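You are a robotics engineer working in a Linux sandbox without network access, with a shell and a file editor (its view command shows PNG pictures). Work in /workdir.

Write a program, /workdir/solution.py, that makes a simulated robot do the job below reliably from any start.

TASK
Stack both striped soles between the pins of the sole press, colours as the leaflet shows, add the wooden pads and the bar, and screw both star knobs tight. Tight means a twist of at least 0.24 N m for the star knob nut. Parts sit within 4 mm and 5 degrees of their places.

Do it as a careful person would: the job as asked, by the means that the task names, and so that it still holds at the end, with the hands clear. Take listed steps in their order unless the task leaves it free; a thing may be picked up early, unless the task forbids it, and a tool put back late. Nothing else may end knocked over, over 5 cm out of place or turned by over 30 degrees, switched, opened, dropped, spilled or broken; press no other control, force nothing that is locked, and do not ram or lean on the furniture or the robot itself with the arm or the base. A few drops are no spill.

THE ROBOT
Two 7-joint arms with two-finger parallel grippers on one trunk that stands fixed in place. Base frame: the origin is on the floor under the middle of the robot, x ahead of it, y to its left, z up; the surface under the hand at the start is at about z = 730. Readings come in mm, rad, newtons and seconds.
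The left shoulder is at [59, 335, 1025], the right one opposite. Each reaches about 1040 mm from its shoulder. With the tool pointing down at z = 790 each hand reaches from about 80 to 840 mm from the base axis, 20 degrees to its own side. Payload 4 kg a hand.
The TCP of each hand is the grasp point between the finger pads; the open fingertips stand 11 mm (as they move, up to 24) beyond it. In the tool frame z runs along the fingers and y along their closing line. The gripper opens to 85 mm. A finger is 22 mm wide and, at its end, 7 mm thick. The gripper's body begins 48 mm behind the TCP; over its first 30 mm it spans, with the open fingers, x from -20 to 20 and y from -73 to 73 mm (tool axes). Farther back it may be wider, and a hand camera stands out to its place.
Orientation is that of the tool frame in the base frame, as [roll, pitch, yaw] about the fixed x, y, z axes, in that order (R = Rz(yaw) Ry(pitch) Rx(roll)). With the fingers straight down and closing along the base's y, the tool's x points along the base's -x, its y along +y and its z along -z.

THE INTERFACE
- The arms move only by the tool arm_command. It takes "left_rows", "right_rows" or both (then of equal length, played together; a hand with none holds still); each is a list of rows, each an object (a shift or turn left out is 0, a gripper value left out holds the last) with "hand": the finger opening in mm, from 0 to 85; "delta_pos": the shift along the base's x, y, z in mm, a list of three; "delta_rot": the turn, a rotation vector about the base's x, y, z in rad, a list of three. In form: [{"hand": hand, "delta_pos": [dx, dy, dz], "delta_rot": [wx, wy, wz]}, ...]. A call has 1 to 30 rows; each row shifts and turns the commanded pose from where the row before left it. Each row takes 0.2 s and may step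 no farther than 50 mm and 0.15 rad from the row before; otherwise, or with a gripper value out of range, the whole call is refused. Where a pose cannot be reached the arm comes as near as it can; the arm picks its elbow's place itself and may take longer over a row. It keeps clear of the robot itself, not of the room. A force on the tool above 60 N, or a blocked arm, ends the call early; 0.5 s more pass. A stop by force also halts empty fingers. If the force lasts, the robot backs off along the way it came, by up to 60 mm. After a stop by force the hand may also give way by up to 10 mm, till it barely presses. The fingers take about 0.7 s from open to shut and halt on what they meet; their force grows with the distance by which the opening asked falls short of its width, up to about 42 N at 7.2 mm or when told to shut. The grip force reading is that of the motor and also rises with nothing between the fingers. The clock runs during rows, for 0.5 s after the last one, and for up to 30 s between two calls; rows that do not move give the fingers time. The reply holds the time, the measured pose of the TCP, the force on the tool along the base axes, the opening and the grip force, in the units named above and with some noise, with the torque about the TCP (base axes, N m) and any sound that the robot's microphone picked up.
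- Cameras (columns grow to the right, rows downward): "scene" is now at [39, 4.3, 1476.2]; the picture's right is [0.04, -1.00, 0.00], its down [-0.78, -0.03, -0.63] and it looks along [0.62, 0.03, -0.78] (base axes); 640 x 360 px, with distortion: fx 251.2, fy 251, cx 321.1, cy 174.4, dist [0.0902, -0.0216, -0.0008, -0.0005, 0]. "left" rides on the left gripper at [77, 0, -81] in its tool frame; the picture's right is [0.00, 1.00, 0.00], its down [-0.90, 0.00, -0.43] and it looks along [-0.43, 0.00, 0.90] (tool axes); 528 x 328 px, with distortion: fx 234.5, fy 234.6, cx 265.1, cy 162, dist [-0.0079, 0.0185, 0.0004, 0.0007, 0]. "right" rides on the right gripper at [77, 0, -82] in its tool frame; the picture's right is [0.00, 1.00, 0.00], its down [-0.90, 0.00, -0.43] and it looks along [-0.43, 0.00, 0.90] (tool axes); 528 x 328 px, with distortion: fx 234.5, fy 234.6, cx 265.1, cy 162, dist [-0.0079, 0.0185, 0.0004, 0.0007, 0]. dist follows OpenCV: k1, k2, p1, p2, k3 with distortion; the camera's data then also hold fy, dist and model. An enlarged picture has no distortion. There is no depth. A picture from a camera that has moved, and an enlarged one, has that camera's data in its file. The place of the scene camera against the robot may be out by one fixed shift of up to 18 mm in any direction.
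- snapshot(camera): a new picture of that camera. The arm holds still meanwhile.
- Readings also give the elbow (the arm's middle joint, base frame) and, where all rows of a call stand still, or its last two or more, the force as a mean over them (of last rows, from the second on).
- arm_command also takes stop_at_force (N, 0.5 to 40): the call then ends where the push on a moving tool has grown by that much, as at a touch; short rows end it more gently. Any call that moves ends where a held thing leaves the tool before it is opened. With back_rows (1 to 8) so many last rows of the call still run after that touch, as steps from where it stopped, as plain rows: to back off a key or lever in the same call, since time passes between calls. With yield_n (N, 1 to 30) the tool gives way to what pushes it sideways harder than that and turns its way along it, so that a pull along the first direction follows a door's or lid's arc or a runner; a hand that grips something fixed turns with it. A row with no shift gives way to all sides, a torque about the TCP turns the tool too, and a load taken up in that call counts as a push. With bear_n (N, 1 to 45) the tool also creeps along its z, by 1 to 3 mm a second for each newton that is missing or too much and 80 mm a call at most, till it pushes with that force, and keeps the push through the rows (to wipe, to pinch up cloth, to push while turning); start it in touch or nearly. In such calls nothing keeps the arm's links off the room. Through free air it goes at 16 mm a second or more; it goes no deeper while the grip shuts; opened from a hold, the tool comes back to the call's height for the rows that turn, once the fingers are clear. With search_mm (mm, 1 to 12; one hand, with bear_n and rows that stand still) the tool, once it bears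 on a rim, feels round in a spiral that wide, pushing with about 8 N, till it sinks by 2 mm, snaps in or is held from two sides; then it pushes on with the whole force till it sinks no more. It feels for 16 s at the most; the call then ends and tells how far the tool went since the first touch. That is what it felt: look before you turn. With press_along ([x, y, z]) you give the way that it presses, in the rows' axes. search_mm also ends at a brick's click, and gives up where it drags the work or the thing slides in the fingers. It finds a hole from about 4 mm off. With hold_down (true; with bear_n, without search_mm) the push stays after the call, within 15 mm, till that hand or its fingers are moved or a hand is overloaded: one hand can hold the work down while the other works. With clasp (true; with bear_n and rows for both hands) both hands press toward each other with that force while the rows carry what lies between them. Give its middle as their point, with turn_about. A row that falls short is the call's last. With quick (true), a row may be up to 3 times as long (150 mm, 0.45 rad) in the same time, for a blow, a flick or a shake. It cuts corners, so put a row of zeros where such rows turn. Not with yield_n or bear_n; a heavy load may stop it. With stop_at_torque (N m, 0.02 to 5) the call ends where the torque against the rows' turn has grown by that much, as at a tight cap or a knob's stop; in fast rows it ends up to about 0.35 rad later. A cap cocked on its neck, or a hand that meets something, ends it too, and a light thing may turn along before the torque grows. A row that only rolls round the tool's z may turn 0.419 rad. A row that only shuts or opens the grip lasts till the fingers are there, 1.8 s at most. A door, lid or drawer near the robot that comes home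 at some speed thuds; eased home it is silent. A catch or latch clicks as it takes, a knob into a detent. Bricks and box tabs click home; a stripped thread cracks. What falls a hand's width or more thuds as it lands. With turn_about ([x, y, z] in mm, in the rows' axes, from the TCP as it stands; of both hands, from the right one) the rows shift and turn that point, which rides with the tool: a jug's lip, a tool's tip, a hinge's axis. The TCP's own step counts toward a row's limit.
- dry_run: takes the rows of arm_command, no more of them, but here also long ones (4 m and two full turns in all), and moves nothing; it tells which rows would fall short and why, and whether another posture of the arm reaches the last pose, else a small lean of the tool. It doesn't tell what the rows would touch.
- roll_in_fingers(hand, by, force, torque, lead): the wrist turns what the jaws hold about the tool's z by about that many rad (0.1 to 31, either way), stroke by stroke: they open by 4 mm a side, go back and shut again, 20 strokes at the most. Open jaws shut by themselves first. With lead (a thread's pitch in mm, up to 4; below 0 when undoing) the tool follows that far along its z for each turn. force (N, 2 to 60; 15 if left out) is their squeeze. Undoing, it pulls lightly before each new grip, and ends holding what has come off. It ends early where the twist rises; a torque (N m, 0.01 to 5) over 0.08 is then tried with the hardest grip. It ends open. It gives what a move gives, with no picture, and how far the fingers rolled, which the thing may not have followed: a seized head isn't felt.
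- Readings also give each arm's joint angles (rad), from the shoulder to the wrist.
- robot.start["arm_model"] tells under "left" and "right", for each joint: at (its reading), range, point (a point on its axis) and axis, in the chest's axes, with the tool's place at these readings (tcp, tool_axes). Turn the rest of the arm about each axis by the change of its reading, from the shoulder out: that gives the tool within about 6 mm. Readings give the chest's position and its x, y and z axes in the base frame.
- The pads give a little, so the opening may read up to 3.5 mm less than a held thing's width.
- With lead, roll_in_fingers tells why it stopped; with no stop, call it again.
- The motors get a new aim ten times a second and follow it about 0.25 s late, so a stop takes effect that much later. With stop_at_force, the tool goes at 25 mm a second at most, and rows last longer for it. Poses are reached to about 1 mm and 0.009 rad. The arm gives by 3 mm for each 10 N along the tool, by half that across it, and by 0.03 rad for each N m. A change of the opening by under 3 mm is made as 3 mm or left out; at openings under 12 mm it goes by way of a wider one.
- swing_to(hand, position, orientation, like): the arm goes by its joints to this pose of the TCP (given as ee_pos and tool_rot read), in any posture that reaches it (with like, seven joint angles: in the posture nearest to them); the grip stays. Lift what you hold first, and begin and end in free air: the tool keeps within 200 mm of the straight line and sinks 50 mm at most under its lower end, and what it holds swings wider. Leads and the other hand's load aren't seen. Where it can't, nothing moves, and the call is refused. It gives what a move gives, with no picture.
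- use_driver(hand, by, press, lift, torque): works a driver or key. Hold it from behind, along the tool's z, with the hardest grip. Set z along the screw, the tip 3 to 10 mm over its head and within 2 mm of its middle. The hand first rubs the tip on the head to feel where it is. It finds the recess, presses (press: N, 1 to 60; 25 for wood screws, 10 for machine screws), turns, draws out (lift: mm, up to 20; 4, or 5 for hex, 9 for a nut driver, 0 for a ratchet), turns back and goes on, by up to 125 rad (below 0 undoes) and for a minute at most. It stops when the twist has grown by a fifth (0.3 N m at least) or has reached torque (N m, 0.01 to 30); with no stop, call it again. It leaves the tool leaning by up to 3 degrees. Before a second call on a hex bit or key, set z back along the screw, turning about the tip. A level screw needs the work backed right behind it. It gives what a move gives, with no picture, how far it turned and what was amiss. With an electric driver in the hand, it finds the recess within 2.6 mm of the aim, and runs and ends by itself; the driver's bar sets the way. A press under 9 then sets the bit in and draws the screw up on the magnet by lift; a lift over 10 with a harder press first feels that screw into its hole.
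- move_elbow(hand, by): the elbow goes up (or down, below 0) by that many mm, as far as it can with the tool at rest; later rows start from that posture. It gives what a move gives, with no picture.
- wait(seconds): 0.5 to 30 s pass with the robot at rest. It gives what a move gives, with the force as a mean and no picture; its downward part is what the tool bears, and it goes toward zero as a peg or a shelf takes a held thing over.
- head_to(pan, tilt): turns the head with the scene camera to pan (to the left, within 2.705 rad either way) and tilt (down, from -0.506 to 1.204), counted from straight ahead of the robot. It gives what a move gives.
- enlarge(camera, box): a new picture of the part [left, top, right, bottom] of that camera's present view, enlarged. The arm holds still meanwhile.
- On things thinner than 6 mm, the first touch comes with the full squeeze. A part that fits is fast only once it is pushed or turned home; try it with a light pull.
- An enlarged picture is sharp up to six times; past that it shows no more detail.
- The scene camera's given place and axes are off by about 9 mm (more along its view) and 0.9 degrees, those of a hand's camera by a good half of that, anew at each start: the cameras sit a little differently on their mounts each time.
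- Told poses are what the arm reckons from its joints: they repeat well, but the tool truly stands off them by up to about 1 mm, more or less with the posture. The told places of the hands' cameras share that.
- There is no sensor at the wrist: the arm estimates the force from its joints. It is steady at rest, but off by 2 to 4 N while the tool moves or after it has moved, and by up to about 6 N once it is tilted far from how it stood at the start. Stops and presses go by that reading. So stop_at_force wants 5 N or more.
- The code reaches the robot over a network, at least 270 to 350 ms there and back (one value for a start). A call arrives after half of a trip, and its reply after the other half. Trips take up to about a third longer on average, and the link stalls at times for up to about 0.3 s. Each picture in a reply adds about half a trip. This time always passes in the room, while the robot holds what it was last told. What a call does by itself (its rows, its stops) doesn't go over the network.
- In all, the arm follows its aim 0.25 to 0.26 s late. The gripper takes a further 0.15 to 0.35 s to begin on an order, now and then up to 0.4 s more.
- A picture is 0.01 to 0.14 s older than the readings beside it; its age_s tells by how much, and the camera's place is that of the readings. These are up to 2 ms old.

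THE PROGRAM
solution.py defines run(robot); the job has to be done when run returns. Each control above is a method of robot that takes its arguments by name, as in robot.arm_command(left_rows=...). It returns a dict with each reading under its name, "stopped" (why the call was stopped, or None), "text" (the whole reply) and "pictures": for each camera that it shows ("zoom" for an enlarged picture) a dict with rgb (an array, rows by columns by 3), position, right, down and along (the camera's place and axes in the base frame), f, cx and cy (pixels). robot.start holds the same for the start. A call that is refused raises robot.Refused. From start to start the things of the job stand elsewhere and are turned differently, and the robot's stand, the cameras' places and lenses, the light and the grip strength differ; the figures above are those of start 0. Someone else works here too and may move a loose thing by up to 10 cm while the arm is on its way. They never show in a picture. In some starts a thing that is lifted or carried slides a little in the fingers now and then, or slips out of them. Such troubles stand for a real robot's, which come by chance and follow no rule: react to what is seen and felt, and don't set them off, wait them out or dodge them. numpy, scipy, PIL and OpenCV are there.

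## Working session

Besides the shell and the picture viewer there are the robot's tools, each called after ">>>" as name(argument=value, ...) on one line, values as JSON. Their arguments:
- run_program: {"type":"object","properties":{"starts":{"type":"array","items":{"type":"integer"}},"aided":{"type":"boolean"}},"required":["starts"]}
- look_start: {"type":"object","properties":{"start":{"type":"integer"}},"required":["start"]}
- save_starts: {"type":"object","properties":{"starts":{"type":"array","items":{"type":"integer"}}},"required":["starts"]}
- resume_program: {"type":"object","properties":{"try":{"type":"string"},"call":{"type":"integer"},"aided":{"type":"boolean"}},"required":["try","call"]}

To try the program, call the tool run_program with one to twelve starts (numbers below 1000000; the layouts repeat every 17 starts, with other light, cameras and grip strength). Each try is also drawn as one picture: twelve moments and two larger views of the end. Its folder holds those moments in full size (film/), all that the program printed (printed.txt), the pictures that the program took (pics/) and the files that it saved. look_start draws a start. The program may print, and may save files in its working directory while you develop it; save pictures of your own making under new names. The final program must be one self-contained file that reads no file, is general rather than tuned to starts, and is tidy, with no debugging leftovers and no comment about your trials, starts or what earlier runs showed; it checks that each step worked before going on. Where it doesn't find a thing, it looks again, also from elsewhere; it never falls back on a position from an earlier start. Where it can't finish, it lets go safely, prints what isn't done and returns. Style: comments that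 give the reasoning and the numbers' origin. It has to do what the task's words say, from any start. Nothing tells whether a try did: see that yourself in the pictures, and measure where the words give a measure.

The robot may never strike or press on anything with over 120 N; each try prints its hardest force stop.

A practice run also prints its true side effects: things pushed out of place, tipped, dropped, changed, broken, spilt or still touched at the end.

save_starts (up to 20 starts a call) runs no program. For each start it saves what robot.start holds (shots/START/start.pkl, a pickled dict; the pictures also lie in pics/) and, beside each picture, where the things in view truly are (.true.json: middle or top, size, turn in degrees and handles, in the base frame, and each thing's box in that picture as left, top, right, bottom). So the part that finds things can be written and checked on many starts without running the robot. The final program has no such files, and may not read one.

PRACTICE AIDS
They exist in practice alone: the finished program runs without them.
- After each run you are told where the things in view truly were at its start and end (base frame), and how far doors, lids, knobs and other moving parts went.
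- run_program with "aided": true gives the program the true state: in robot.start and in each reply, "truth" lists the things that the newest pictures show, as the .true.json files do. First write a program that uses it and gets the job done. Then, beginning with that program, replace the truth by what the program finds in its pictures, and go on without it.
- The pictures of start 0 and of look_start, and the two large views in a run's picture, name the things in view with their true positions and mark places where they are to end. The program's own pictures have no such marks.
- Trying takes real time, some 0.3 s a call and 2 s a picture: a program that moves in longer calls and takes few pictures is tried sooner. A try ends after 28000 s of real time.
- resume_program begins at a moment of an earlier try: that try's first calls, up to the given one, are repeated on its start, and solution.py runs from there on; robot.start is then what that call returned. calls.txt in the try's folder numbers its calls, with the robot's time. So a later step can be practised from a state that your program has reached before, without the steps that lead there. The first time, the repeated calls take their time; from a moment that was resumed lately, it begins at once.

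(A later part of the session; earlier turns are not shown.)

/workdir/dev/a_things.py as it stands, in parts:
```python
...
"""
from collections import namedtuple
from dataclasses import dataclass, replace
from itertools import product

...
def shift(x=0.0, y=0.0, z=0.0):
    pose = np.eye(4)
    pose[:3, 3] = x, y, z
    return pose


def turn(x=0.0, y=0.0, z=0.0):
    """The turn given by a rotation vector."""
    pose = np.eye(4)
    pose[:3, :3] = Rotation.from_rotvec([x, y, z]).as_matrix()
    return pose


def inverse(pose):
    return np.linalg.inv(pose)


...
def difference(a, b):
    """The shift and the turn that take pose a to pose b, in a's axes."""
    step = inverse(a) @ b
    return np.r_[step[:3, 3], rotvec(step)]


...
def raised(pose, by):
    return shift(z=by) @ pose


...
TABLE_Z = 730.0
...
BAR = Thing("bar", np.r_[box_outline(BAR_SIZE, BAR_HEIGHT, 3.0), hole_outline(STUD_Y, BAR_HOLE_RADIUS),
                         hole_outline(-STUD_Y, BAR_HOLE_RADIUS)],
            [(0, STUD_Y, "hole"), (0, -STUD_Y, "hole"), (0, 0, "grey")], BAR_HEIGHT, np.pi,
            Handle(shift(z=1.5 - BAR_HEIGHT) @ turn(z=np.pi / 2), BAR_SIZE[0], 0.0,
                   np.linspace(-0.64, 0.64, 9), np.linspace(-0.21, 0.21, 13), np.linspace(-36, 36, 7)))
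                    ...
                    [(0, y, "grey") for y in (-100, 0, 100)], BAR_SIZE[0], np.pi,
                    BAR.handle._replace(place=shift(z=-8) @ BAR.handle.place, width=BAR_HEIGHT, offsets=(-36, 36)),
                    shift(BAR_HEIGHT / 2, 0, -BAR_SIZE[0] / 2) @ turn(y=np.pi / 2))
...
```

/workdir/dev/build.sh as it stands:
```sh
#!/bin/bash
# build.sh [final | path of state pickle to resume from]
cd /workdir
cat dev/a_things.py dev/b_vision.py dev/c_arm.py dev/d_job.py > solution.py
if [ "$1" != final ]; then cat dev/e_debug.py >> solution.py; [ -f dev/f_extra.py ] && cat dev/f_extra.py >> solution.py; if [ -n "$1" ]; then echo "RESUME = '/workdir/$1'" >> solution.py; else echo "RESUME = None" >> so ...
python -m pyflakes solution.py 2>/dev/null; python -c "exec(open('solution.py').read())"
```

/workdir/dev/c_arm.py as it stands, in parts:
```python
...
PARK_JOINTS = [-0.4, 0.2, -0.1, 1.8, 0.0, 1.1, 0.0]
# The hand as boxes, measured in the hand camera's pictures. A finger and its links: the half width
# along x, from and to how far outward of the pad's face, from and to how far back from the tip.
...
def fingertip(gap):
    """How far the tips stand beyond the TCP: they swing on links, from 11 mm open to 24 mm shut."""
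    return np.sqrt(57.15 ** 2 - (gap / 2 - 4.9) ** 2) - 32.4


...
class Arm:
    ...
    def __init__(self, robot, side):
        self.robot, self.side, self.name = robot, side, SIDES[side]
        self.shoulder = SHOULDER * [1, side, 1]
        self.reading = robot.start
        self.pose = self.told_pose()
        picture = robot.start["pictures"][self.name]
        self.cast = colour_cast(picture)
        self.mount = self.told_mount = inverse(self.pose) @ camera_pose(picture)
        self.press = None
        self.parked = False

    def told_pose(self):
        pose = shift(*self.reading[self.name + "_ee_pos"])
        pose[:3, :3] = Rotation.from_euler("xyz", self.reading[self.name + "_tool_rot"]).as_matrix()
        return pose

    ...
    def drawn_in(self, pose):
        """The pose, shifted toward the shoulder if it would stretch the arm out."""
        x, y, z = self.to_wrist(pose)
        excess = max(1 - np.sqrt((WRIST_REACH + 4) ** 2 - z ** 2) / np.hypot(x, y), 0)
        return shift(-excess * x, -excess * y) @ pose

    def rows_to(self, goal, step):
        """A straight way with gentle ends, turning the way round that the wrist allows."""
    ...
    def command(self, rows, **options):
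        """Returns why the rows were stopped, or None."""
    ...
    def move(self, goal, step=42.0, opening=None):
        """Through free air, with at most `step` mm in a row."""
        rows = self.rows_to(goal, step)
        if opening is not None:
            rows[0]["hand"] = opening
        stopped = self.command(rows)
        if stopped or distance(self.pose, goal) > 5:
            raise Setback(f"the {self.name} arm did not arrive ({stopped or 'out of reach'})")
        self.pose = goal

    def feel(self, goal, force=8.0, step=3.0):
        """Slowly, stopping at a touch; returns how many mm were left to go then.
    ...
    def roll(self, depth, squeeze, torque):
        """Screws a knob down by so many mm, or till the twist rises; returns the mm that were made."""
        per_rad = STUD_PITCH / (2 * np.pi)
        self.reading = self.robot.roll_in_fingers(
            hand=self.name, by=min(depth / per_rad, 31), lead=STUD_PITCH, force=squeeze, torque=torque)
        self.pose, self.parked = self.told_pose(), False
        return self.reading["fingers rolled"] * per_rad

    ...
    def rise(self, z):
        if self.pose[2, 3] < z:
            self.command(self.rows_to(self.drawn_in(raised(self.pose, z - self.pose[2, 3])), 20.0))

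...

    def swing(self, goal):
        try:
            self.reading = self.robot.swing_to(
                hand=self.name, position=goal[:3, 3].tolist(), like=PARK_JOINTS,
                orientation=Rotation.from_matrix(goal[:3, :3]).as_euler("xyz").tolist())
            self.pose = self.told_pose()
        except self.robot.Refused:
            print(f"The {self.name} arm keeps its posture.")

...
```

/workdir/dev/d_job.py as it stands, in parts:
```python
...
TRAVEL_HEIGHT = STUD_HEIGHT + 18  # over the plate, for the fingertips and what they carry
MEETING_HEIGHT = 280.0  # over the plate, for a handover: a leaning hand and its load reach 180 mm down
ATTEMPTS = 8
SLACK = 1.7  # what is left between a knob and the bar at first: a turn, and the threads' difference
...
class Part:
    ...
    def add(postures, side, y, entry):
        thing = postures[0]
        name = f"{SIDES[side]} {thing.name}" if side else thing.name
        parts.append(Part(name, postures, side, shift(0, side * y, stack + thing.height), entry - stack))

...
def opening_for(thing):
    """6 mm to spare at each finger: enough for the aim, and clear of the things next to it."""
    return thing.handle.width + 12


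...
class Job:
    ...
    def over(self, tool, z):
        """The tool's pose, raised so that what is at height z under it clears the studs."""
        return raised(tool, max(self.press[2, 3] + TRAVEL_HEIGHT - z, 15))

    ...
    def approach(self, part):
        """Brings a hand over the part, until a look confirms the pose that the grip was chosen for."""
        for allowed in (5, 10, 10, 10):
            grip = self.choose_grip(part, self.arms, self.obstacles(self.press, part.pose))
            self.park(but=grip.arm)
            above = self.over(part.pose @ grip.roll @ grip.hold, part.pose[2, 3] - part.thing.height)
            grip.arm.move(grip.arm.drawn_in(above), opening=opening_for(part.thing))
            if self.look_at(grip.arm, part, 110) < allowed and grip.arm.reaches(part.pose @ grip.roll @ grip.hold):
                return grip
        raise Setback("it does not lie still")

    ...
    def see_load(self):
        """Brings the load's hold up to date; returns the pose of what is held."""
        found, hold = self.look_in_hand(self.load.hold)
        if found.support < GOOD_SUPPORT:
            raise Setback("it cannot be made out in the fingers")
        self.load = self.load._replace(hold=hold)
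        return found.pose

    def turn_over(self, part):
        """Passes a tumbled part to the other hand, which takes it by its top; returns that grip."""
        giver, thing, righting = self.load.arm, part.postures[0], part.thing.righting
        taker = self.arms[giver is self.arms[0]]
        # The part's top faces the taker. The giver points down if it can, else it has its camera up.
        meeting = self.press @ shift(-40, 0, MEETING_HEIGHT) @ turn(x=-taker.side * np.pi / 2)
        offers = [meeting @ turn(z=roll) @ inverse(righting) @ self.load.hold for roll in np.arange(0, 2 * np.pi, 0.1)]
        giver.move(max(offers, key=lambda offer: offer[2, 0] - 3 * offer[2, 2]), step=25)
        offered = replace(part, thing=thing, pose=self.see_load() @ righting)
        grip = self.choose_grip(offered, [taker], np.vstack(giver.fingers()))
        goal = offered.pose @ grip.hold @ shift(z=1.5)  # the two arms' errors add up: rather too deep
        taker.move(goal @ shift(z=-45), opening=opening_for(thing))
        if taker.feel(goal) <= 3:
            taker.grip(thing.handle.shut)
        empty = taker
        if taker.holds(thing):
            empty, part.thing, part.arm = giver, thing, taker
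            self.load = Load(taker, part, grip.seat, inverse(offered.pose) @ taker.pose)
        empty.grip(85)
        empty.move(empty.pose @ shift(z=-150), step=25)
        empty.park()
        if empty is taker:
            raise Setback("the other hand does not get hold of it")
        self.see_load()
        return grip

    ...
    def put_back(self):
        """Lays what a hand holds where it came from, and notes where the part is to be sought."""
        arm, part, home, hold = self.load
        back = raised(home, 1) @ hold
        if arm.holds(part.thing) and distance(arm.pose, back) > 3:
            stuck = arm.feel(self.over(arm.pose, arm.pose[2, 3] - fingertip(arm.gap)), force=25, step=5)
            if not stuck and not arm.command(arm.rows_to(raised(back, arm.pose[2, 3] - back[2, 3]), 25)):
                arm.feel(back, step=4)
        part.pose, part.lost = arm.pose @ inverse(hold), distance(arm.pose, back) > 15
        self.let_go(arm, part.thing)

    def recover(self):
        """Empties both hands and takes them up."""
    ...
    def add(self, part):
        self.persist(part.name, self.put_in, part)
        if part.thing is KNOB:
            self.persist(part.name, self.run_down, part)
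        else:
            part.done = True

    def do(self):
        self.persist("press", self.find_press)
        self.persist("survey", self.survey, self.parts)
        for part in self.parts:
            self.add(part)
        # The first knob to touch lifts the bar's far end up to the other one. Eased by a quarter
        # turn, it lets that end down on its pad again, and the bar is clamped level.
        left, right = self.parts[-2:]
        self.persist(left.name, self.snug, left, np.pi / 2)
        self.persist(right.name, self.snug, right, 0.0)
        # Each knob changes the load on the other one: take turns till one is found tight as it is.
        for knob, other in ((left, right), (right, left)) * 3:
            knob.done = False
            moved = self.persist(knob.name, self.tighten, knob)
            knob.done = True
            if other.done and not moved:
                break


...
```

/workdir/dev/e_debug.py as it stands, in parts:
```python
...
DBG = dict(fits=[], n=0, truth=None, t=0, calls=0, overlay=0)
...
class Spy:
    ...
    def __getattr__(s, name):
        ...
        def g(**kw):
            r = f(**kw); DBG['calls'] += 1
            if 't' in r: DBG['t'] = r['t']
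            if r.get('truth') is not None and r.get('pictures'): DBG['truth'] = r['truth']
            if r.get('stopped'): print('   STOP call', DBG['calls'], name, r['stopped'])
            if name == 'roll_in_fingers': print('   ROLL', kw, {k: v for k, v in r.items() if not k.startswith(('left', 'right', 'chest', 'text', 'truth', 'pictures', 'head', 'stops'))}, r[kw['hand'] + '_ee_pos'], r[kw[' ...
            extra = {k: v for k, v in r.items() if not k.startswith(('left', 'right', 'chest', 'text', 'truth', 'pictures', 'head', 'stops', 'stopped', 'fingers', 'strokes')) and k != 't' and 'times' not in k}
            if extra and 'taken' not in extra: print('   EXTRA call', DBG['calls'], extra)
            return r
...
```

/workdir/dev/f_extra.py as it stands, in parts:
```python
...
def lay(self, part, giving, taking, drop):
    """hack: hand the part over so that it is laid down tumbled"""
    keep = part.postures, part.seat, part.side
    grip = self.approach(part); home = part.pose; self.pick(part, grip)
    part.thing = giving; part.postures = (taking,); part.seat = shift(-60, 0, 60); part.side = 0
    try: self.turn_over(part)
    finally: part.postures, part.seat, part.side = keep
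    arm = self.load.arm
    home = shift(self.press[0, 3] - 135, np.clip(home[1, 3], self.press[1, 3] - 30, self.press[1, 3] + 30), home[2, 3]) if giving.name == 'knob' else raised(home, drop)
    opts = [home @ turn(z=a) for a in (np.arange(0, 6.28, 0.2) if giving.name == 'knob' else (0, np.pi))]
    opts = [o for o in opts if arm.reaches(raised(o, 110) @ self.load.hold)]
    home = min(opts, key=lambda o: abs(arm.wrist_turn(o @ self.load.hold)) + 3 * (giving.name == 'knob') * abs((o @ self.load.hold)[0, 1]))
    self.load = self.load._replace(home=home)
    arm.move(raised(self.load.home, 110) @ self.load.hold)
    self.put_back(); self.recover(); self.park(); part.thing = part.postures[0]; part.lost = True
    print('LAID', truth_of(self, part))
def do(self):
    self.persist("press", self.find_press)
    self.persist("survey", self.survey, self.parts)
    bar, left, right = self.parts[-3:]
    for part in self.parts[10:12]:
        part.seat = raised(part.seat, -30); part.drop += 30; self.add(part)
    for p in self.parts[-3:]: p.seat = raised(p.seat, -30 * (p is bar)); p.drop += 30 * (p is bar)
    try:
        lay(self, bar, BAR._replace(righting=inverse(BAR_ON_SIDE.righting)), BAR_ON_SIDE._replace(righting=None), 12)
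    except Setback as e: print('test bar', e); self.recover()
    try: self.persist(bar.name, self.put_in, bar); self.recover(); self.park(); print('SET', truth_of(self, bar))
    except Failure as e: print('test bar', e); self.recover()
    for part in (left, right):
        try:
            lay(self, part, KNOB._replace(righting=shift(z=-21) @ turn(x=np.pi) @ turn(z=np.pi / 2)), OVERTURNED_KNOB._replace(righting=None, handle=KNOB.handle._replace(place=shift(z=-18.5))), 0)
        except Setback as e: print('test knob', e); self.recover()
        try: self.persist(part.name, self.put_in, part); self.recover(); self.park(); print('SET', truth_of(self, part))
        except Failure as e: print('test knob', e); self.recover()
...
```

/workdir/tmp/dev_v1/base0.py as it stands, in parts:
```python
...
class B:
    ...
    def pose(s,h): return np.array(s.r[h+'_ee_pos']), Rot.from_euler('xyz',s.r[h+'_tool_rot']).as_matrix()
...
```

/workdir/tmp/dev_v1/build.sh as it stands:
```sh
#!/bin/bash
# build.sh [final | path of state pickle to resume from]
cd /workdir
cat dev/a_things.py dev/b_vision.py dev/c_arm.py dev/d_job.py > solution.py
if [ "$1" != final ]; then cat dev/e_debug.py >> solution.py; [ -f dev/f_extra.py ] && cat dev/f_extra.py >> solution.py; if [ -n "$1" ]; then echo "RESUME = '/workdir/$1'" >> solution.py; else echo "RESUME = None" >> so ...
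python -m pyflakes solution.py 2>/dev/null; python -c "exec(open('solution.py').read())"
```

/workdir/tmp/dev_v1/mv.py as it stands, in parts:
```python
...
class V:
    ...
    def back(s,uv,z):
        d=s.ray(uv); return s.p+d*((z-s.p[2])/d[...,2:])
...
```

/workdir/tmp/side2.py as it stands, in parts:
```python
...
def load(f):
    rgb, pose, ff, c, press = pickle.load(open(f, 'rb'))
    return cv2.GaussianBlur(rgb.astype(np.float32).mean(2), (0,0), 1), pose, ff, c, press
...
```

```bash
cd /workdir && grep -h "^   G " runs/034_start*/printed.txt | cut -c1-260 | head -40
```

```text
   G left 28.0 [('left', 31.7, 12.8, [-2.0, -0.3, -1.8], [-0.29, 1.23, -0.84, 1.42, -1.09, 0.93, 2.02], [435.9, 449.0, 1170.0]), ('right', 45.4, 3.8, [3.5, -0.5, -4.5], [-0.67, 1.66, -1.76, 1.39, 0.27, 0.87, 1.32], [379.9, -601.0, 994.9])]
   G right 85 [('left', 32.4, 15.1, [0.7, -0.5, -2.4], [-0.29, 1.23, -0.84, 1.42, -1.09, 0.93, 2.02], [435.9, 449.0, 1170.0]), ('right', 85.0, 0.0, [1.1, -0.4, -3.8], [-0.67, 1.66, -1.76, 1.38, 0.26, 0.88, 1.33], [382.0, -600.0, 995.0])]
   G right 28.0 [('left', 45.4, 5.0, [2.3, -1.2, -2.0], [-0.32, 1.25, -0.92, 1.39, -1.13, 0.99, 2.36], [435.2, 461.9, 1163.0]), ('right', 31.3, 13.5, [-0.5, -2.3, -3.8], [-0.54, 1.18, -0.81, 1.46, -0.94, 1.11, 1.96], [389.0, -535.9, 1186.9])]
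   G left 85 [('left', 85.0, 0.1, [0.5, -1.0, -1.4], [-0.32, 1.25, -0.92, 1.4, -1.13, 0.99, 2.36], [435.2, 461.9, 1163.0]), ('right', 32.0, 15.4, [0.9, -1.1, -3.3], [-0.54, 1.18, -0.81, 1.46, -0.94, 1.1, 1.96], [389.0, -536.2, 1188.0])]
   G left 28.0 [('left', 31.3, 12.6, [-0.9, 1.0, -1.3], [-0.3, 1.22, -0.84, 1.44, -1.1, 0.92, 2.02], [435.1, 452.2, 1172.1]), ('right', 45.4, 4.0, [1.6, -1.4, -4.2], [-0.54, 1.11, -0.82, 1.4, -0.96, 1.16, 2.15], [379.1, -529.0, 1215.0])]
   G right 85 [('left', 31.7, 14.9, [0.9, -1.4, -1.7], [-0.3, 1.22, -0.84, 1.44, -1.1, 0.92, 2.02], [434.8, 452.0, 1173.0]), ('right', 85.3, 0.1, [2.6, -2.4, -4.2], [-0.54, 1.11, -0.82, 1.4, -0.95, 1.16, 2.15], [378.9, -528.2, 1215.0])]
   G right 28.0 [('left', 45.4, 3.9, [2.9, -1.2, -1.3], [-0.3, 1.14, -0.86, 1.39, -1.08, 0.95, 2.22], [420.0, 449.8, 1206.1]), ('right', 31.3, 13.0, [-1.2, -1.9, -3.2], [-0.52, 1.18, -0.78, 1.46, -0.97, 1.13, 1.97], [391.9, -530.0, 1189.0])]
   G left 85 [('left', 85.0, 0.0, [1.9, -1.0, -2.2], [-0.3, 1.14, -0.86, 1.39, -1.08, 0.95, 2.22], [420.0, 449.8, 1206.1]), ('right', 32.0, 15.2, [-0.9, -2.7, -3.8], [-0.52, 1.18, -0.78, 1.46, -0.97, 1.13, 1.96], [391.9, -530.0, 1189.0])]
   G left 28.0 [('left', 31.3, 14.0, [1.3, -1.3, -2.1], [-0.3, 1.22, -0.85, 1.45, -1.11, 0.91, 2.03], [435.0, 452.1, 1173.0]), ('right', 53.3, 1.7, [-0.6, -0.7, -3.3], [-0.53, 1.11, -0.81, 1.39, -0.95, 1.18, 2.14], [379.8, -527.0, 1215.0])]
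   G right 85 [('left', 31.3, 14.9, [1.4, -1.5, -1.7], [-0.3, 1.22, -0.85, 1.45, -1.11, 0.91, 2.03], [433.8, 452.0, 1173.0]), ('right', 85.3, 0.1, [0.4, -0.5, -3.6], [-0.53, 1.11, -0.81, 1.39, -0.95, 1.18, 2.14], [379.8, -527.0, 1215.0])]
   G left 28.0 [('left', 31.5, 12.9, [-1.5, -3.8, 2.0], [-0.18, 1.06, -0.72, 1.78, -1.52, 0.92, 2.41], [418.9, 400.9, 1232.9]), ('right', 54.9, 0.0, [-1.7, 1.0, -0.8], [-0.93, 1.61, -1.67, 1.74, 0.13, 0.77, 1.4], [299.8, -676.0, 1012.8])]
   G right 85 [('left', 32.1, 12.3, [-1.6, -3.1, 2.6], [-0.18, 1.06, -0.72, 1.78, -1.52, 0.92, 2.41], [418.9, 400.9, 1232.9]), ('right', 85.2, 0.1, [-1.2, 1.3, -0.9], [-0.93, 1.61, -1.67, 1.74, 0.13, 0.77, 1.4], [300.0, -676.0, 1014.2])]
   G right 28.0 [('left', 44.7, 2.4, [1.8, -2.0, 2.7], [-0.04, 0.87, -0.45, 1.75, -1.62, 1.15, 2.62], [379.1, 348.1, 1298.7]), ('right', 30.9, 10.3, [-3.0, 0.7, 0.6], [-0.71, 1.08, -0.74, 1.79, -0.98, 1.15, 2.17], [334.8, -575.0, 1229.0])]
   G left 85 [('left', 84.9, 0.0, [-1.4, -4.8, 2.6], [-0.04, 0.87, -0.45, 1.75, -1.62, 1.15, 2.61], [379.0, 347.0, 1298.0]), ('right', 31.2, 11.0, [-2.2, 2.8, -0.4], [-0.71, 1.07, -0.74, 1.79, -0.98, 1.15, 2.16], [334.8, -575.0, 1229.0])]
   G left 28.0 [('left', 31.2, 10.5, [-1.4, -4.5, 1.7], [-0.28, 1.18, -0.92, 1.78, -1.42, 0.74, 2.42], [431.2, 444.9, 1188.0]), ('right', 44.7, 3.0, [0.0, 2.5, 3.6], [-0.63, 0.91, -0.59, 1.75, -1.12, 1.33, 2.43], [323.0, -529.0, 1287.1])]
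   G right 85 [('left', 31.5, 12.4, [-1.6, -5.1, 2.7], [-0.28, 1.18, -0.92, 1.78, -1.43, 0.74, 2.42], [431.2, 444.9, 1188.0]), ('right', 84.9, 0.0, [-1.2, 2.8, 1.4], [-0.63, 0.91, -0.59, 1.75, -1.12, 1.33, 2.44], [323.0, -529.9, 1286.0])]
   G right 28.0 [('left', 44.7, 2.8, [1.7, -2.1, 3.4], [-0.39, 1.7, -1.85, 1.74, 1.03, 0.44, 0.59], [441.0, 503.1, 978.0]), ('right', 30.9, 10.6, [-3.0, 0.2, 0.0], [-0.61, 1.0, -0.56, 1.8, -1.09, 1.28, 2.25], [346.0, -538.1, 1253.1])]
   G left 85 [('left', 84.9, 0.1, [-1.9, -0.6, 2.5], [-0.39, 1.7, -1.86, 1.73, 1.02, 0.46, 0.6], [441.0, 501.0, 975.1]), ('right', 31.2, 11.6, [-0.1, -0.6, -1.0], [-0.61, 1.0, -0.56, 1.8, -1.1, 1.28, 2.25], [346.0, -538.1, 1253.1])]
   G left 28.0 [('left', 30.9, 10.3, [0.0, -0.6, 2.3], [-0.01, 0.88, -0.43, 1.76, -1.65, 1.17, -0.8], [382.9, 339.0, 1294.9]), ('right', 44.7, 2.4, [-2.9, -0.3, -1.2], [-0.82, 1.07, -0.92, 1.82, -0.79, 0.97, 2.35], [305.1, -604.0, 1230.0])]
   G right 85 [('left', 31.2, 12.3, [-2.9, -3.0, 0.4], [-0.01, 0.88, -0.43, 1.76, -1.65, 1.17, -0.8], [382.9, 339.0, 1294.9]), ('right', 84.9, 0.1, [-1.0, 1.3, -1.4], [-0.82, 1.07, -0.92, 1.81, -0.79, 0.97, 2.35], [305.1, -604.0, 1230.0])]
   G right 28.0 [('left', 44.7, 3.3, [0.7, -2.1, 1.3], [-0.43, 1.42, -1.44, 1.74, -0.61, 0.32, 2.06], [433.0, 512.8, 1092.1]), ('right', 30.9, 10.7, [-3.6, 0.4, 0.7], [-0.77, 1.13, -0.86, 1.8, -0.91, 1.06, 2.11], [327.0, -599.0, 1208.1])]
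   G left 85 [('left', 85.2, 0.1, [-0.6, -3.3, 0.9], [-0.43, 1.42, -1.44, 1.74, -0.61, 0.33, 2.06], [433.0, 512.9, 1093.9]), ('right', 31.2, 11.9, [-1.1, 0.3, 0.9], [-0.77, 1.13, -0.86, 1.8, -0.91, 1.06, 2.1], [327.0, -599.0, 1208.1])]
   G left 28.0 [('left', 32.1, 10.1, [0.8, -2.1, 1.5], [-0.42, 1.55, -1.43, 1.78, -0.54, 0.26, 1.78], [440.0, 511.0, 1037.9]), ('right', 44.7, 2.6, [-1.9, -1.8, 2.6], [-0.77, 1.02, -0.86, 1.75, -0.96, 1.15, 2.32], [309.9, -585.0, 1247.1])]
   G right 85 [('left', 31.5, 13.9, [-0.6, -3.2, 1.3], [-0.42, 1.55, -1.43, 1.77, -0.54, 0.26, 1.78], [440.1, 510.9, 1038.9]), ('right', 84.9, 0.2, [-0.7, -0.1, 1.7], [-0.77, 1.02, -0.86, 1.75, -0.96, 1.15, 2.32], [310.1, -584.9, 1248.0])]
   G right 28.0 [('left', 44.7, 3.3, [-0.6, -2.9, 1.5], [-0.41, 1.31, -1.3, 1.75, -1.0, 0.43, 2.38], [427.1, 501.0, 1137.9]), ('right', 30.0, 10.4, [-2.9, 0.2, 1.0], [-0.75, 1.11, -0.8, 1.81, -0.95, 1.1, 2.14], [330.0, -590.2, 1217.0])]
   G left 85 [('left', 84.9, 0.1, [-0.9, -1.8, 2.1], [-0.41, 1.31, -1.3, 1.75, -1.0, 0.42, 2.38], [426.0, 501.9, 1141.0]), ('right', 31.2, 12.7, [-2.1, 0.2, 0.8], [-0.75, 1.11, -0.8, 1.81, -0.95, 1.1, 2.14], [330.0, -590.2, 1217.0])]
   G left 0.0 [('left', 39.6, 32.5, [0.4, -3.4, 1.5], [-0.42, 1.53, -1.42, 1.79, -0.58, 0.23, 1.8], [439.8, 508.9, 1048.1]), ('right', 56.4, 33.1, [-4.0, -1.4, 1.2], [-0.74, 0.99, -0.79, 1.74, -1.0, 1.22, 2.34], [313.0, -569.9, 1259.9])]
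   G right 85 [('left', 39.6, 32.7, [-1.4, -2.7, 1.4], [-0.41, 1.53, -1.42, 1.78, -0.58, 0.24, 1.8], [441.1, 508.0, 1049.0]), ('right', 85.2, 0.0, [-1.8, 0.0, -0.1], [-0.74, 0.99, -0.79, 1.74, -1.0, 1.2, 2.35], [313.1, -570.9, 1260.1])]
   G right 0.0 [('left', 56.4, 32.7, [-2.5, -2.9, -0.2], [-0.43, 1.26, -1.4, 1.73, -0.48, 0.33, 1.82], [418.0, 505.0, 1161.1]), ('right', 39.6, 32.6, [-1.6, 0.0, 1.2], [-0.7, 1.09, -0.75, 1.8, -1.0, 1.14, 2.19], [337.1, -576.1, 1224.0])]
   G left 85 [('left', 85.2, 0.0, [-2.2, -3.1, 1.2], [-0.43, 1.26, -1.39, 1.73, -0.49, 0.33, 1.81], [418.1, 504.0, 1160.8]), ('right', 39.6, 32.8, [-1.4, -0.8, 0.4], [-0.7, 1.09, -0.75, 1.8, -1.0, 1.14, 2.19], [338.0, -575.9, 1223.9])]
   G left 28.0 [('left', 32.0, 9.5, [-0.5, 1.7, -3.3], [-0.09, 1.0, -0.56, 1.8, -1.62, 1.05, 2.44], [410.9, 366.0, 1254.0]), ('right', 46.5, 2.9, [0.5, -2.6, -0.9], [-0.93, 1.64, -1.71, 1.74, 0.2, 0.78, 1.32], [302.0, -673.8, 1002.0])]
   G right 85 [('left', 32.0, 11.3, [0.3, 1.6, -2.8], [-0.09, 1.0, -0.56, 1.8, -1.62, 1.05, 2.44], [410.9, 366.0, 1254.0]), ('right', 84.8, 0.1, [0.0, -2.5, -0.8], [-0.93, 1.64, -1.71, 1.74, 0.2, 0.78, 1.32], [301.0, -674.0, 1003.0])]
   G right 28.0 [('left', 47.2, 0.1, [-0.4, 1.4, -3.0], [0.04, 0.84, -0.33, 1.77, -1.68, 1.23, 2.61], [372.1, 325.1, 1307.9]), ('right', 30.0, 5.4, [-2.3, -1.7, -2.9], [-0.71, 1.07, -0.74, 1.79, -0.98, 1.16, 2.16], [334.0, -575.0, 1229.0])]
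   G left 85 [('left', 85.2, 0.1, [-0.6, 1.5, -2.6], [0.04, 0.84, -0.33, 1.77, -1.68, 1.23, 2.61], [372.1, 325.1, 1307.9]), ('right', 32.0, 11.3, [-1.4, -4.6, -3.8], [-0.71, 1.08, -0.74, 1.78, -0.98, 1.16, 2.16], [335.1, -574.9, 1227.8])]
   G left 28.0 [('left', 30.5, 8.0, [0.9, -0.9, -2.6], [-0.27, 1.16, -0.9, 1.79, -1.45, 0.75, 2.42], [429.1, 439.9, 1196.0]), ('right', 53.2, 0.2, [-2.5, -1.1, -2.3], [-0.58, 0.88, -0.5, 1.75, -1.16, 1.4, 2.46], [326.0, -511.0, 1296.0])]
   G right 85 [('left', 32.5, 11.5, [-0.1, -0.7, -4.0], [-0.27, 1.16, -0.9, 1.79, -1.45, 0.75, 2.42], [427.8, 439.8, 1196.1]), ('right', 84.8, 0.1, [-2.7, -3.0, -2.4], [-0.58, 0.88, -0.5, 1.74, -1.15, 1.4, 2.44], [327.1, -511.0, 1295.0])]
```

```bash
cd /workdir && python - <<'E'
def edit(p,*pairs):
    s=open(p).read()
    for a,b in pairs:
        assert s.count(a)==1,(a,s.count(a)); s=s.replace(a,b)
    open(p,'w').write(s)
edit('dev/a_things.py',
("from collections import namedtuple\n","from collections import namedtuple\nfrom contextlib import suppress\n"),
("place=shift(z=-8) @ BAR.handle.place","place=shift(z=-3) @ BAR.handle.place"))
edit('dev/c_arm.py',
("# The hand as boxes,","SWING_Z = TABLE_Z + 290  # clears the studs by a swing's dip of 50 mm and by the length of a sole\n# The hand as boxes,"),
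('''        """Through free air, with at most `step` mm in a row."""
        rows''','''        """Through free air, with at most `step` mm in a row."""
        # In rows that turn a hand to or from the level, the arm may sink its elbow onto the table.
        if max(self.pose[2, 2], goal[2, 2]) > -0.5 and np.linalg.norm(difference(self.pose, goal)[3:]) > 0.5:
            self.swing(goal)
        rows'''),
('''    def swing(self, goal):
        try:
''','''    def swing(self, goal):
        """By the joints to above the goal, high over the work, into the posture with the elbow up."""
        self.rise(SWING_Z)
        goal = self.drawn_in(raised(goal, max(SWING_Z - goal[2, 3], 0)))
        try:
'''),
("            self.pose = self.told_pose()\n        except self.robot.Refused:","            self.pose, self.parked = self.told_pose(), False\n        except self.robot.Refused:"))
edit('dev/d_job.py',
("MEETING_HEIGHT = 280.0  # over the plate, for a handover: a leaning hand and its load reach 180 mm down\n",""),
('''        # The part's top faces the taker. The giver points down if it can, else it has its camera up.
        meeting = self.press @ shift(-40, 0, MEETING_HEIGHT) @ turn(x=-taker.side * np.pi / 2)
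''','''        self.see_load()
        # The part's top faces the taker. The giver points down if it can, else it has its camera up.
        meeting = shift(self.press[0, 3] - 40, self.press[1, 3], SWING_Z) @ turn(x=-taker.side * np.pi / 2)
'''),
("pose=self.see_load() @ righting)","pose=giver.pose @ inverse(self.load.hold) @ righting)"),
("        taker.move(goal @ shift(z=-45), opening=opening_for(thing))\n","        for back in (150, 45):\n            taker.move(goal @ shift(z=-back), opening=opening_for(thing))\n"),
("        self.see_load()\n        return grip\n","        return grip\n"),
('''            stuck = arm.feel(self.over(arm.pose, arm.pose[2, 3] - fingertip(arm.gap)), force=25, step=5)
            if not stuck and not arm.command(arm.rows_to(raised(back, arm.pose[2, 3] - back[2, 3]), 25)):
                arm.feel(back, step=4)
''','''            stuck = arm.feel(self.over(arm.pose, arm.pose[2, 3] - fingertip(arm.gap)), force=25, step=5)
            if not stuck:
                with suppress(Setback):
                    arm.move(arm.drawn_in(self.over(back, home[2, 3] - part.thing.height)), step=25)
                    arm.feel(back, step=4)
'''))
edit('dev/e_debug.py',
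("            if 't' in r: DBG['t'] = r['t']\n","""            if 't' in r: DBG['t'] = r['t']
            if name == 'swing_to': print('   SWING', DBG['calls'], kw['hand'], np.round(kw['position']), np.round(r[kw['hand'] + '_joint angles'], 2).tolist(), r[kw['hand'] + '_elbow'], r[kw['hand'] + '_finger_gap'])
            for n in ('left', 'right'):
                if n + '_rows' in kw and r[n + '_elbow'][2] < 1020: print('   ELBOW', DBG['calls'], n, r[n + '_elbow'], np.round(r[n + '_joint angles'], 2).tolist())
"""),
("            r = f(**kw); DBG['calls'] += 1\n","            try: r = f(**kw); DBG['calls'] += 1\n            except s.Refused as e: print('   REFUSED', name, e); raise\n"),
("and k != 't' and 'times' not in k}","and k != 't' and 'times' not in k and 'hardest' not in k}"))
edit('dev/f_extra.py',
("    try: self.turn_over(part)\n    finally: part.postures, part.seat, part.side = keep\n","    try: self.turn_over(part)\n    except Setback: self.recover(); part.thing = keep[0][0]; part.lost = True; raise\n    finally: part.postures, part.seat, part.side = keep\n"),
("def do(self):","""def swap(left, right):
    left.pose, right.pose = right.pose, left.pose
    left.thing, right.thing = left.postures[1], right.postures[1]
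def do(self):"""),
("    for part in self.parts[10:12]:\n        part.seat = raised(part.seat, -30); part.drop += 30; self.add(part)\n    for p in self.parts[-3:]: p.seat = raised(p.seat, -30 * (p is bar)); p.drop += 30 * (p is bar)\n",
"""    swap(*self.parts[4:6]); swap(*self.parts[10:12])
    for part, by in zip(self.parts[4:6] + self.parts[10:13], (12, 12, 24, 24, 24)):
        part.seat = raised(part.seat, -by); part.drop += by
        if part is not bar: self.add(part)
"""))
E
grep -n "BAR_ON_SIDE = " -A4 dev/a_things.py; dev/build.sh
```

```text
222:BAR_ON_SIDE = Thing("bar", box_outline((BAR_HEIGHT, BAR_SIZE[1]), BAR_SIZE[0], 3.0),
223-                    [(0, y, "grey") for y in (-100, 0, 100)], BAR_SIZE[0], np.pi,
224-                    BAR.handle._replace(place=shift(z=-3) @ BAR.handle.place, width=BAR_HEIGHT, offsets=(-36, 36)),
225-                    shift(BAR_HEIGHT / 2, 0, -BAR_SIZE[0] / 2) @ turn(y=np.pi / 2))
226-# The pads close on the star's lobes, alike from all sides. The hand has to be upright, since it
```

```bash
cd /workdir && sed -i 's/place=shift(z=-3) @ BAR.handle.place/place=shift(z=-8) @ BAR.handle.place/' dev/a_things.py && sed -i "s/    print('\\\\n'.join(' ' \* 199 for _ in range(9)))/    print('\\\\n'.join('.' + ' ' * 399 for _ in range(6)))/" dev/e_debug.py && tail -3 dev/e_debug.py && dev/build.sh
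```

```text
        spy.snapshot(camera='scene'); print('FINAL', [(t['name'].split()[0], t['centre'], t.get('yaw'), t.get('tilt')) for t in DBG['truth'] if any(k in t['name'] for k in ('layer', 'pad', 'bar', 'knob'))])
    print('\n'.join('.' + ' ' * 399 for _ in range(6)))
    print('END calls', DBG['calls'], 't', DBG['t'], 'cpu', time.process_time())
```

>>> run_program(starts=[7,2,9,13], aided=true)

```text
start 7: the program ran to its end; ended at 937 s after 395 calls; force stops 0; side effects: none; picture: runs/037_start7/film.png
truly, at the start (base frame, mm): black sole layer middle [633.0, 175.0, 745.0], turned 88.0 degrees; orange sole layer middle [456.0, 269.0, 745.0], turned 88.0 degrees; white sole layer middle [629.0, 87.0, 745.0], turned 88.0 degrees; blue sole layer middle [450.0, 93.0, 745.0], turned 88.0 degrees; yellow sole layer middle [636.0, 263.0, 745.0], turned 88.0 degrees; pressure pad middle [453.0, 181.0, 749.0], turned 88.0 degrees; black sole layer middle [441.0, -429.0, 745.0], turned -90.0 degrees; orange sole layer middle [620.0, -518.0, 745.0], turned -90.0 degrees; white sole layer middle [441.0, -341.0, 745.0], turned -90.0 degrees; blue sole layer middle [621.0, -430.0, 745.0], turned -90.0 degrees; yellow sole layer middle [440.0, -517.0, 745.0], turned -90.0 degrees; pressure pad middle [621.0, -342.0, 749.0], turned -90.0 degrees; press bar middle [683.0, -113.0, 737.0], turned -92.0 degrees; star knob nut middle [368.0, -224.0, 740.0], turned -84.0 degrees; star knob nut middle [436.0, -134.0, 740.0], turned 39.0 degrees; slatted rest middle [531.0, -430.0, 736.0], turned -90.0 degrees
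truly, at the end (base frame, mm): black sole layer middle [633.0, 175.0, 745.0], turned 88.0 degrees; orange sole layer middle [456.0, 269.0, 745.0], turned 88.0 degrees; white sole layer middle [549.0, -168.0, 745.0], turned -90.0 degrees; blue sole layer middle [450.0, 93.0, 745.0], turned 88.0 degrees; yellow sole layer middle [636.0, 263.0, 745.0], turned 88.0 degrees; pressure pad middle [549.0, -167.0, 755.0], turned -90.0 degrees; black sole layer middle [441.0, -430.0, 745.0], turned -90.0 degrees; orange sole layer middle [620.0, -518.0, 745.0], turned -90.0 degrees; white sole layer middle [550.0, -72.0, 745.0], turned 90.0 degrees; blue sole layer middle [621.0, -430.0, 745.0], turned -90.0 degrees; yellow sole layer middle [440.0, -518.0, 745.0], turned -90.0 degrees; pressure pad middle [550.0, -72.0, 755.0], turned 90.0 degrees; press bar middle [550.0, -119.0, 769.0], turned -90.0 degrees; star knob nut middle [550.0, -236.0, 817.0], turned -145.0 degrees; star knob nut middle [423.0, -120.0, 747.0], turned -178.0 degrees; slatted rest middle [531.0, -430.0, 736.0], turned -90.0 degrees
5.0, 0), ('star', [423.0, -120.0, 747.0], -178.0, 90)]
.                                                                                                                                                                                                                                                                                                                                                                                                               
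.                                                                                                                                                                                                                                                                                                                                                                                                               
.                                                                                                                                                                                                                                                                                                                                                                                                               
.                                                                                                                                                                                                                                                                                                                                                                                                               
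.                                                                                                                                                                                                                                                                                                                                                                                                               
.                                                                                                                                                                                                                                                                                                                                                                                                               
END calls 388 t 935.8 cpu 66.390171193

start 2: the program ran to its end; ended at 483 s after 200 calls; force stops 0; side effects: sole bar is still touched; picture: runs/037_start2/film.png
truly, at the start (base frame, mm): black sole layer middle [671.0, 278.0, 745.0], turned 89.0 degrees; orange sole layer middle [493.0, 370.0, 745.0], turned 89.0 degrees; white sole layer middle [669.0, 190.0, 745.0], turned 89.0 degrees; blue sole layer middle [489.0, 194.0, 745.0], turned 89.0 degrees; yellow sole layer middle [673.0, 366.0, 745.0], turned 89.0 degrees; pressure pad middle [491.0, 282.0, 749.0], turned 89.0 degrees; black sole layer middle [502.0, -336.0, 745.0], turned -95.0 degrees; orange sole layer middle [673.0, -440.0, 745.0], turned -95.0 degrees; white sole layer middle [510.0, -248.0, 745.0], turned -95.0 degrees; blue sole layer middle [681.0, -352.0, 745.0], turned -95.0 degrees; yellow sole layer middle [494.0, -423.0, 745.0], turned -95.0 degrees; pressure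 pad middle [689.0, -264.0, 749.0], turned -95.0 degrees; press bar middle [740.0, -6.0, 737.0], turned -99.0 degrees; star knob nut middle [487.0, -148.0, 740.0], turned 59.0 degrees; star knob nut middle [473.0, -13.0, 740.0], turned -129.0 degrees; slatted rest middle [581.0, 280.0, 736.0], turned -91.0 degrees
truly, at the end (base frame, mm): black sole layer middle [671.0, 278.0, 745.0], turned 89.0 degrees; orange sole layer middle [493.0, 370.0, 745.0], turned 89.0 degrees; white sole layer middle [600.0, -68.0, 745.0], turned -89.0 degrees; blue sole layer middle [489.0, 194.0, 745.0], turned 89.0 degrees; yellow sole layer middle [673.0, 366.0, 745.0], turned 89.0 degrees; pressure pad middle [600.0, -68.0, 755.0], turned -90.0 degrees; black sole layer middle [502.0, -336.0, 745.0], turned -95.0 degrees; orange sole layer middle [673.0, -440.0, 745.0], turned -95.0 degrees; white sole layer middle [600.0, 28.0, 745.0], turned 90.0 degrees; blue sole layer middle [681.0, -352.0, 745.0], turned -95.0 degrees; yellow sole layer middle [494.0, -423.0, 745.0], turned -95.0 degrees; pressure pad middle [600.0, 27.0, 755.0], turned 90.0 degrees; press bar middle [562.0, -32.0, 1019.0], turned -180.0 degrees; star knob nut middle [487.0, -148.0, 740.0], turned 59.0 degrees; star knob nut middle [473.0, -13.0, 740.0], turned -129.0 degrees; header card middle [595.0, -608.0, 805.0], turned 0.0 degrees
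 59.0, 0), ('star', [473.0, -13.0, 740.0], -129.0, 0)]
.                                                                                                                                                                                                                                                                                                                                                                                                               
.                                                                                                                                                                                                                                                                                                                                                                                                               
.                                                                                                                                                                                                                                                                                                                                                                                                               
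.                                                                                                                                                                                                                                                                                                                                                                                                               
.                                                                                                                                                                                                                                                                                                                                                                                                               
.                                                                                                                                                                                                                                                                                                                                                                                                               
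END calls 199 t 482.9 cpu 29.442038574

start 9: the program ran to its end; ended at 489 s after 197 calls; force stops 0; side effects: sole bar is still touched; picture: runs/037_start9/film.png
truly, at the start (base frame, mm): black sole layer middle [696.0, 195.0, 745.0], turned 85.0 degrees; orange sole layer middle [525.0, 299.0, 745.0], turned 85.0 degrees; white sole layer middle [688.0, 107.0, 745.0], turned 85.0 degrees; blue sole layer middle [509.0, 124.0, 745.0], turned 85.0 degrees; yellow sole layer middle [704.0, 282.0, 745.0], turned 85.0 degrees; pressure pad middle [517.0, 211.0, 749.0], turned 85.0 degrees; black sole layer middle [519.0, -439.0, 745.0], turned -79.0 degrees; orange sole layer middle [712.0, -492.0, 745.0], turned -79.0 degrees; white sole layer middle [502.0, -352.0, 745.0], turned -79.0 degrees; blue sole layer middle [695.0, -405.0, 745.0], turned -79.0 degrees; yellow sole layer middle [535.0, -525.0, 745.0], turned -79.0 degrees; pressure pad middle [679.0, -319.0, 749.0], turned -79.0 degrees; press bar middle [718.0, -98.0, 737.0], turned -94.0 degrees; star knob nut middle [470.0, -152.0, 740.0], turned 98.0 degrees; star knob nut middle [455.0, -39.0, 740.0], turned 55.0 degrees; slatted rest middle [607.0, 203.0, 736.0], turned -95.0 degrees
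truly, at the end (base frame, mm): black sole layer middle [696.0, 195.0, 745.0], turned 85.0 degrees; orange sole layer middle [525.0, 299.0, 745.0], turned 85.0 degrees; white sole layer middle [600.0, -168.0, 745.0], turned -90.0 degrees; blue sole layer middle [509.0, 124.0, 745.0], turned 85.0 degrees; yellow sole layer middle [704.0, 282.0, 745.0], turned 85.0 degrees; pressure pad middle [599.0, -168.0, 755.0], turned -90.0 degrees; black sole layer middle [519.0, -439.0, 745.0], turned -79.0 degrees; orange sole layer middle [712.0, -492.0, 745.0], turned -79.0 degrees; white sole layer middle [600.0, -73.0, 745.0], turned 90.0 degrees; blue sole layer middle [695.0, -405.0, 745.0], turned -79.0 degrees; yellow sole layer middle [535.0, -525.0, 745.0], turned -79.0 degrees; pressure pad middle [600.0, -72.0, 755.0], turned 90.0 degrees; press bar middle [559.0, -132.0, 1019.0], turned 180.0 degrees; star knob nut middle [470.0, -152.0, 740.0], turned 98.0 degrees; star knob nut middle [455.0, -39.0, 740.0], turned 55.0 degrees; slatted rest middle [607.0, -422.0, 736.0], turned -79.0 degrees
0], 98.0, 0), ('star', [455.0, -39.0, 740.0], 55.0, 0)]
.                                                                                                                                                                                                                                                                                                                                                                                                               
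.                                                                                                                                                                                                                                                                                                                                                                                                               
.                                                                                                                                                                                                                                                                                                                                                                                                               
.                                                                                                                                                                                                                                                                                                                                                                                                               
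.                                                                                                                                                                                                                                                                                                                                                                                                               
.                                                                                                                                                                                                                                                                                                                                                                                                               
END calls 196 t 488.6 cpu 33.29714676

start 13: the program ran to its end; ended at 850 s after 366 calls; force stops 0; side effects: none; picture: runs/037_start13/film.png
truly, at the start (base frame, mm): black sole layer middle [697.0, 213.0, 745.0], turned 91.0 degrees; orange sole layer middle [515.0, 297.0, 745.0], turned 91.0 degrees; white sole layer middle [700.0, 125.0, 745.0], turned 91.0 degrees; blue sole layer middle [520.0, 121.0, 745.0], turned 91.0 degrees; yellow sole layer middle [695.0, 301.0, 745.0], turned 91.0 degrees; pressure pad middle [517.0, 209.0, 749.0], turned 91.0 degrees; black sole layer middle [496.0, -466.0, 745.0], turned -82.0 degrees; orange sole layer middle [686.0, -530.0, 745.0], turned -82.0 degrees; white sole layer middle [484.0, -379.0, 745.0], turned -82.0 degrees; blue sole layer middle [674.0, -442.0, 745.0], turned -82.0 degrees; yellow sole layer middle [507.0, -553.0, 745.0], turned -82.0 degrees; pressure pad middle [662.0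, -355.0, 749.0], turned -82.0 degrees; press bar middle [721.0, -102.0, 737.0], turned -95.0 degrees; star knob nut middle [411.0, -146.0, 740.0], turned -94.0 degrees; star knob nut middle [434.0, -276.0, 740.0], turned 88.0 degrees; slatted rest middle [608.0, 211.0, 736.0], turned -89.0 degrees
truly, at the end (base frame, mm): black sole layer middle [697.0, 213.0, 745.0], turned 91.0 degrees; orange sole layer middle [515.0, 297.0, 745.0], turned 91.0 degrees; white sole layer middle [551.0, -167.0, 745.0], turned -91.0 degrees; blue sole layer middle [520.0, 121.0, 745.0], turned 91.0 degrees; yellow sole layer middle [695.0, 301.0, 745.0], turned 91.0 degrees; pressure pad middle [550.0, -168.0, 755.0], turned -90.0 degrees; black sole layer middle [496.0, -466.0, 745.0], turned -82.0 degrees; orange sole layer middle [686.0, -529.0, 745.0], turned -82.0 degrees; white sole layer middle [549.0, -72.0, 745.0], turned 90.0 degrees; blue sole layer middle [674.0, -442.0, 745.0], turned -82.0 degrees; yellow sole layer middle [507.0, -553.0, 745.0], turned -82.0 degrees; pressure pad middle [550.0, -72.0, 755.0], turned 90.0 degrees; press bar middle [551.0, -120.0, 769.0], turned -90.0 degrees; star knob nut middle [550.0, -4.0, 818.0], turned 144.0 degrees; star knob nut middle [550.0, -236.0, 817.0], turned -142.0 degrees; header card middle [545.0, -708.0, 805.0], turned 0.0 degrees
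44.0, 0), ('star', [550.0, -236.0, 817.0], -142.0, 0)]
.                                                                                                                                                                                                                                                                                                                                                                                                               
.                                                                                                                                                                                                                                                                                                                                                                                                               
.                                                                                                                                                                                                                                                                                                                                                                                                               
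.                                                                                                                                                                                                                                                                                                                                                                                                               
.                                                                                                                                                                                                                                                                                                                                                                                                               
.                                                                                                                                                                                                                                                                                                                                                                                                               
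END calls 365 t 849.2 cpu 35.843835089
```

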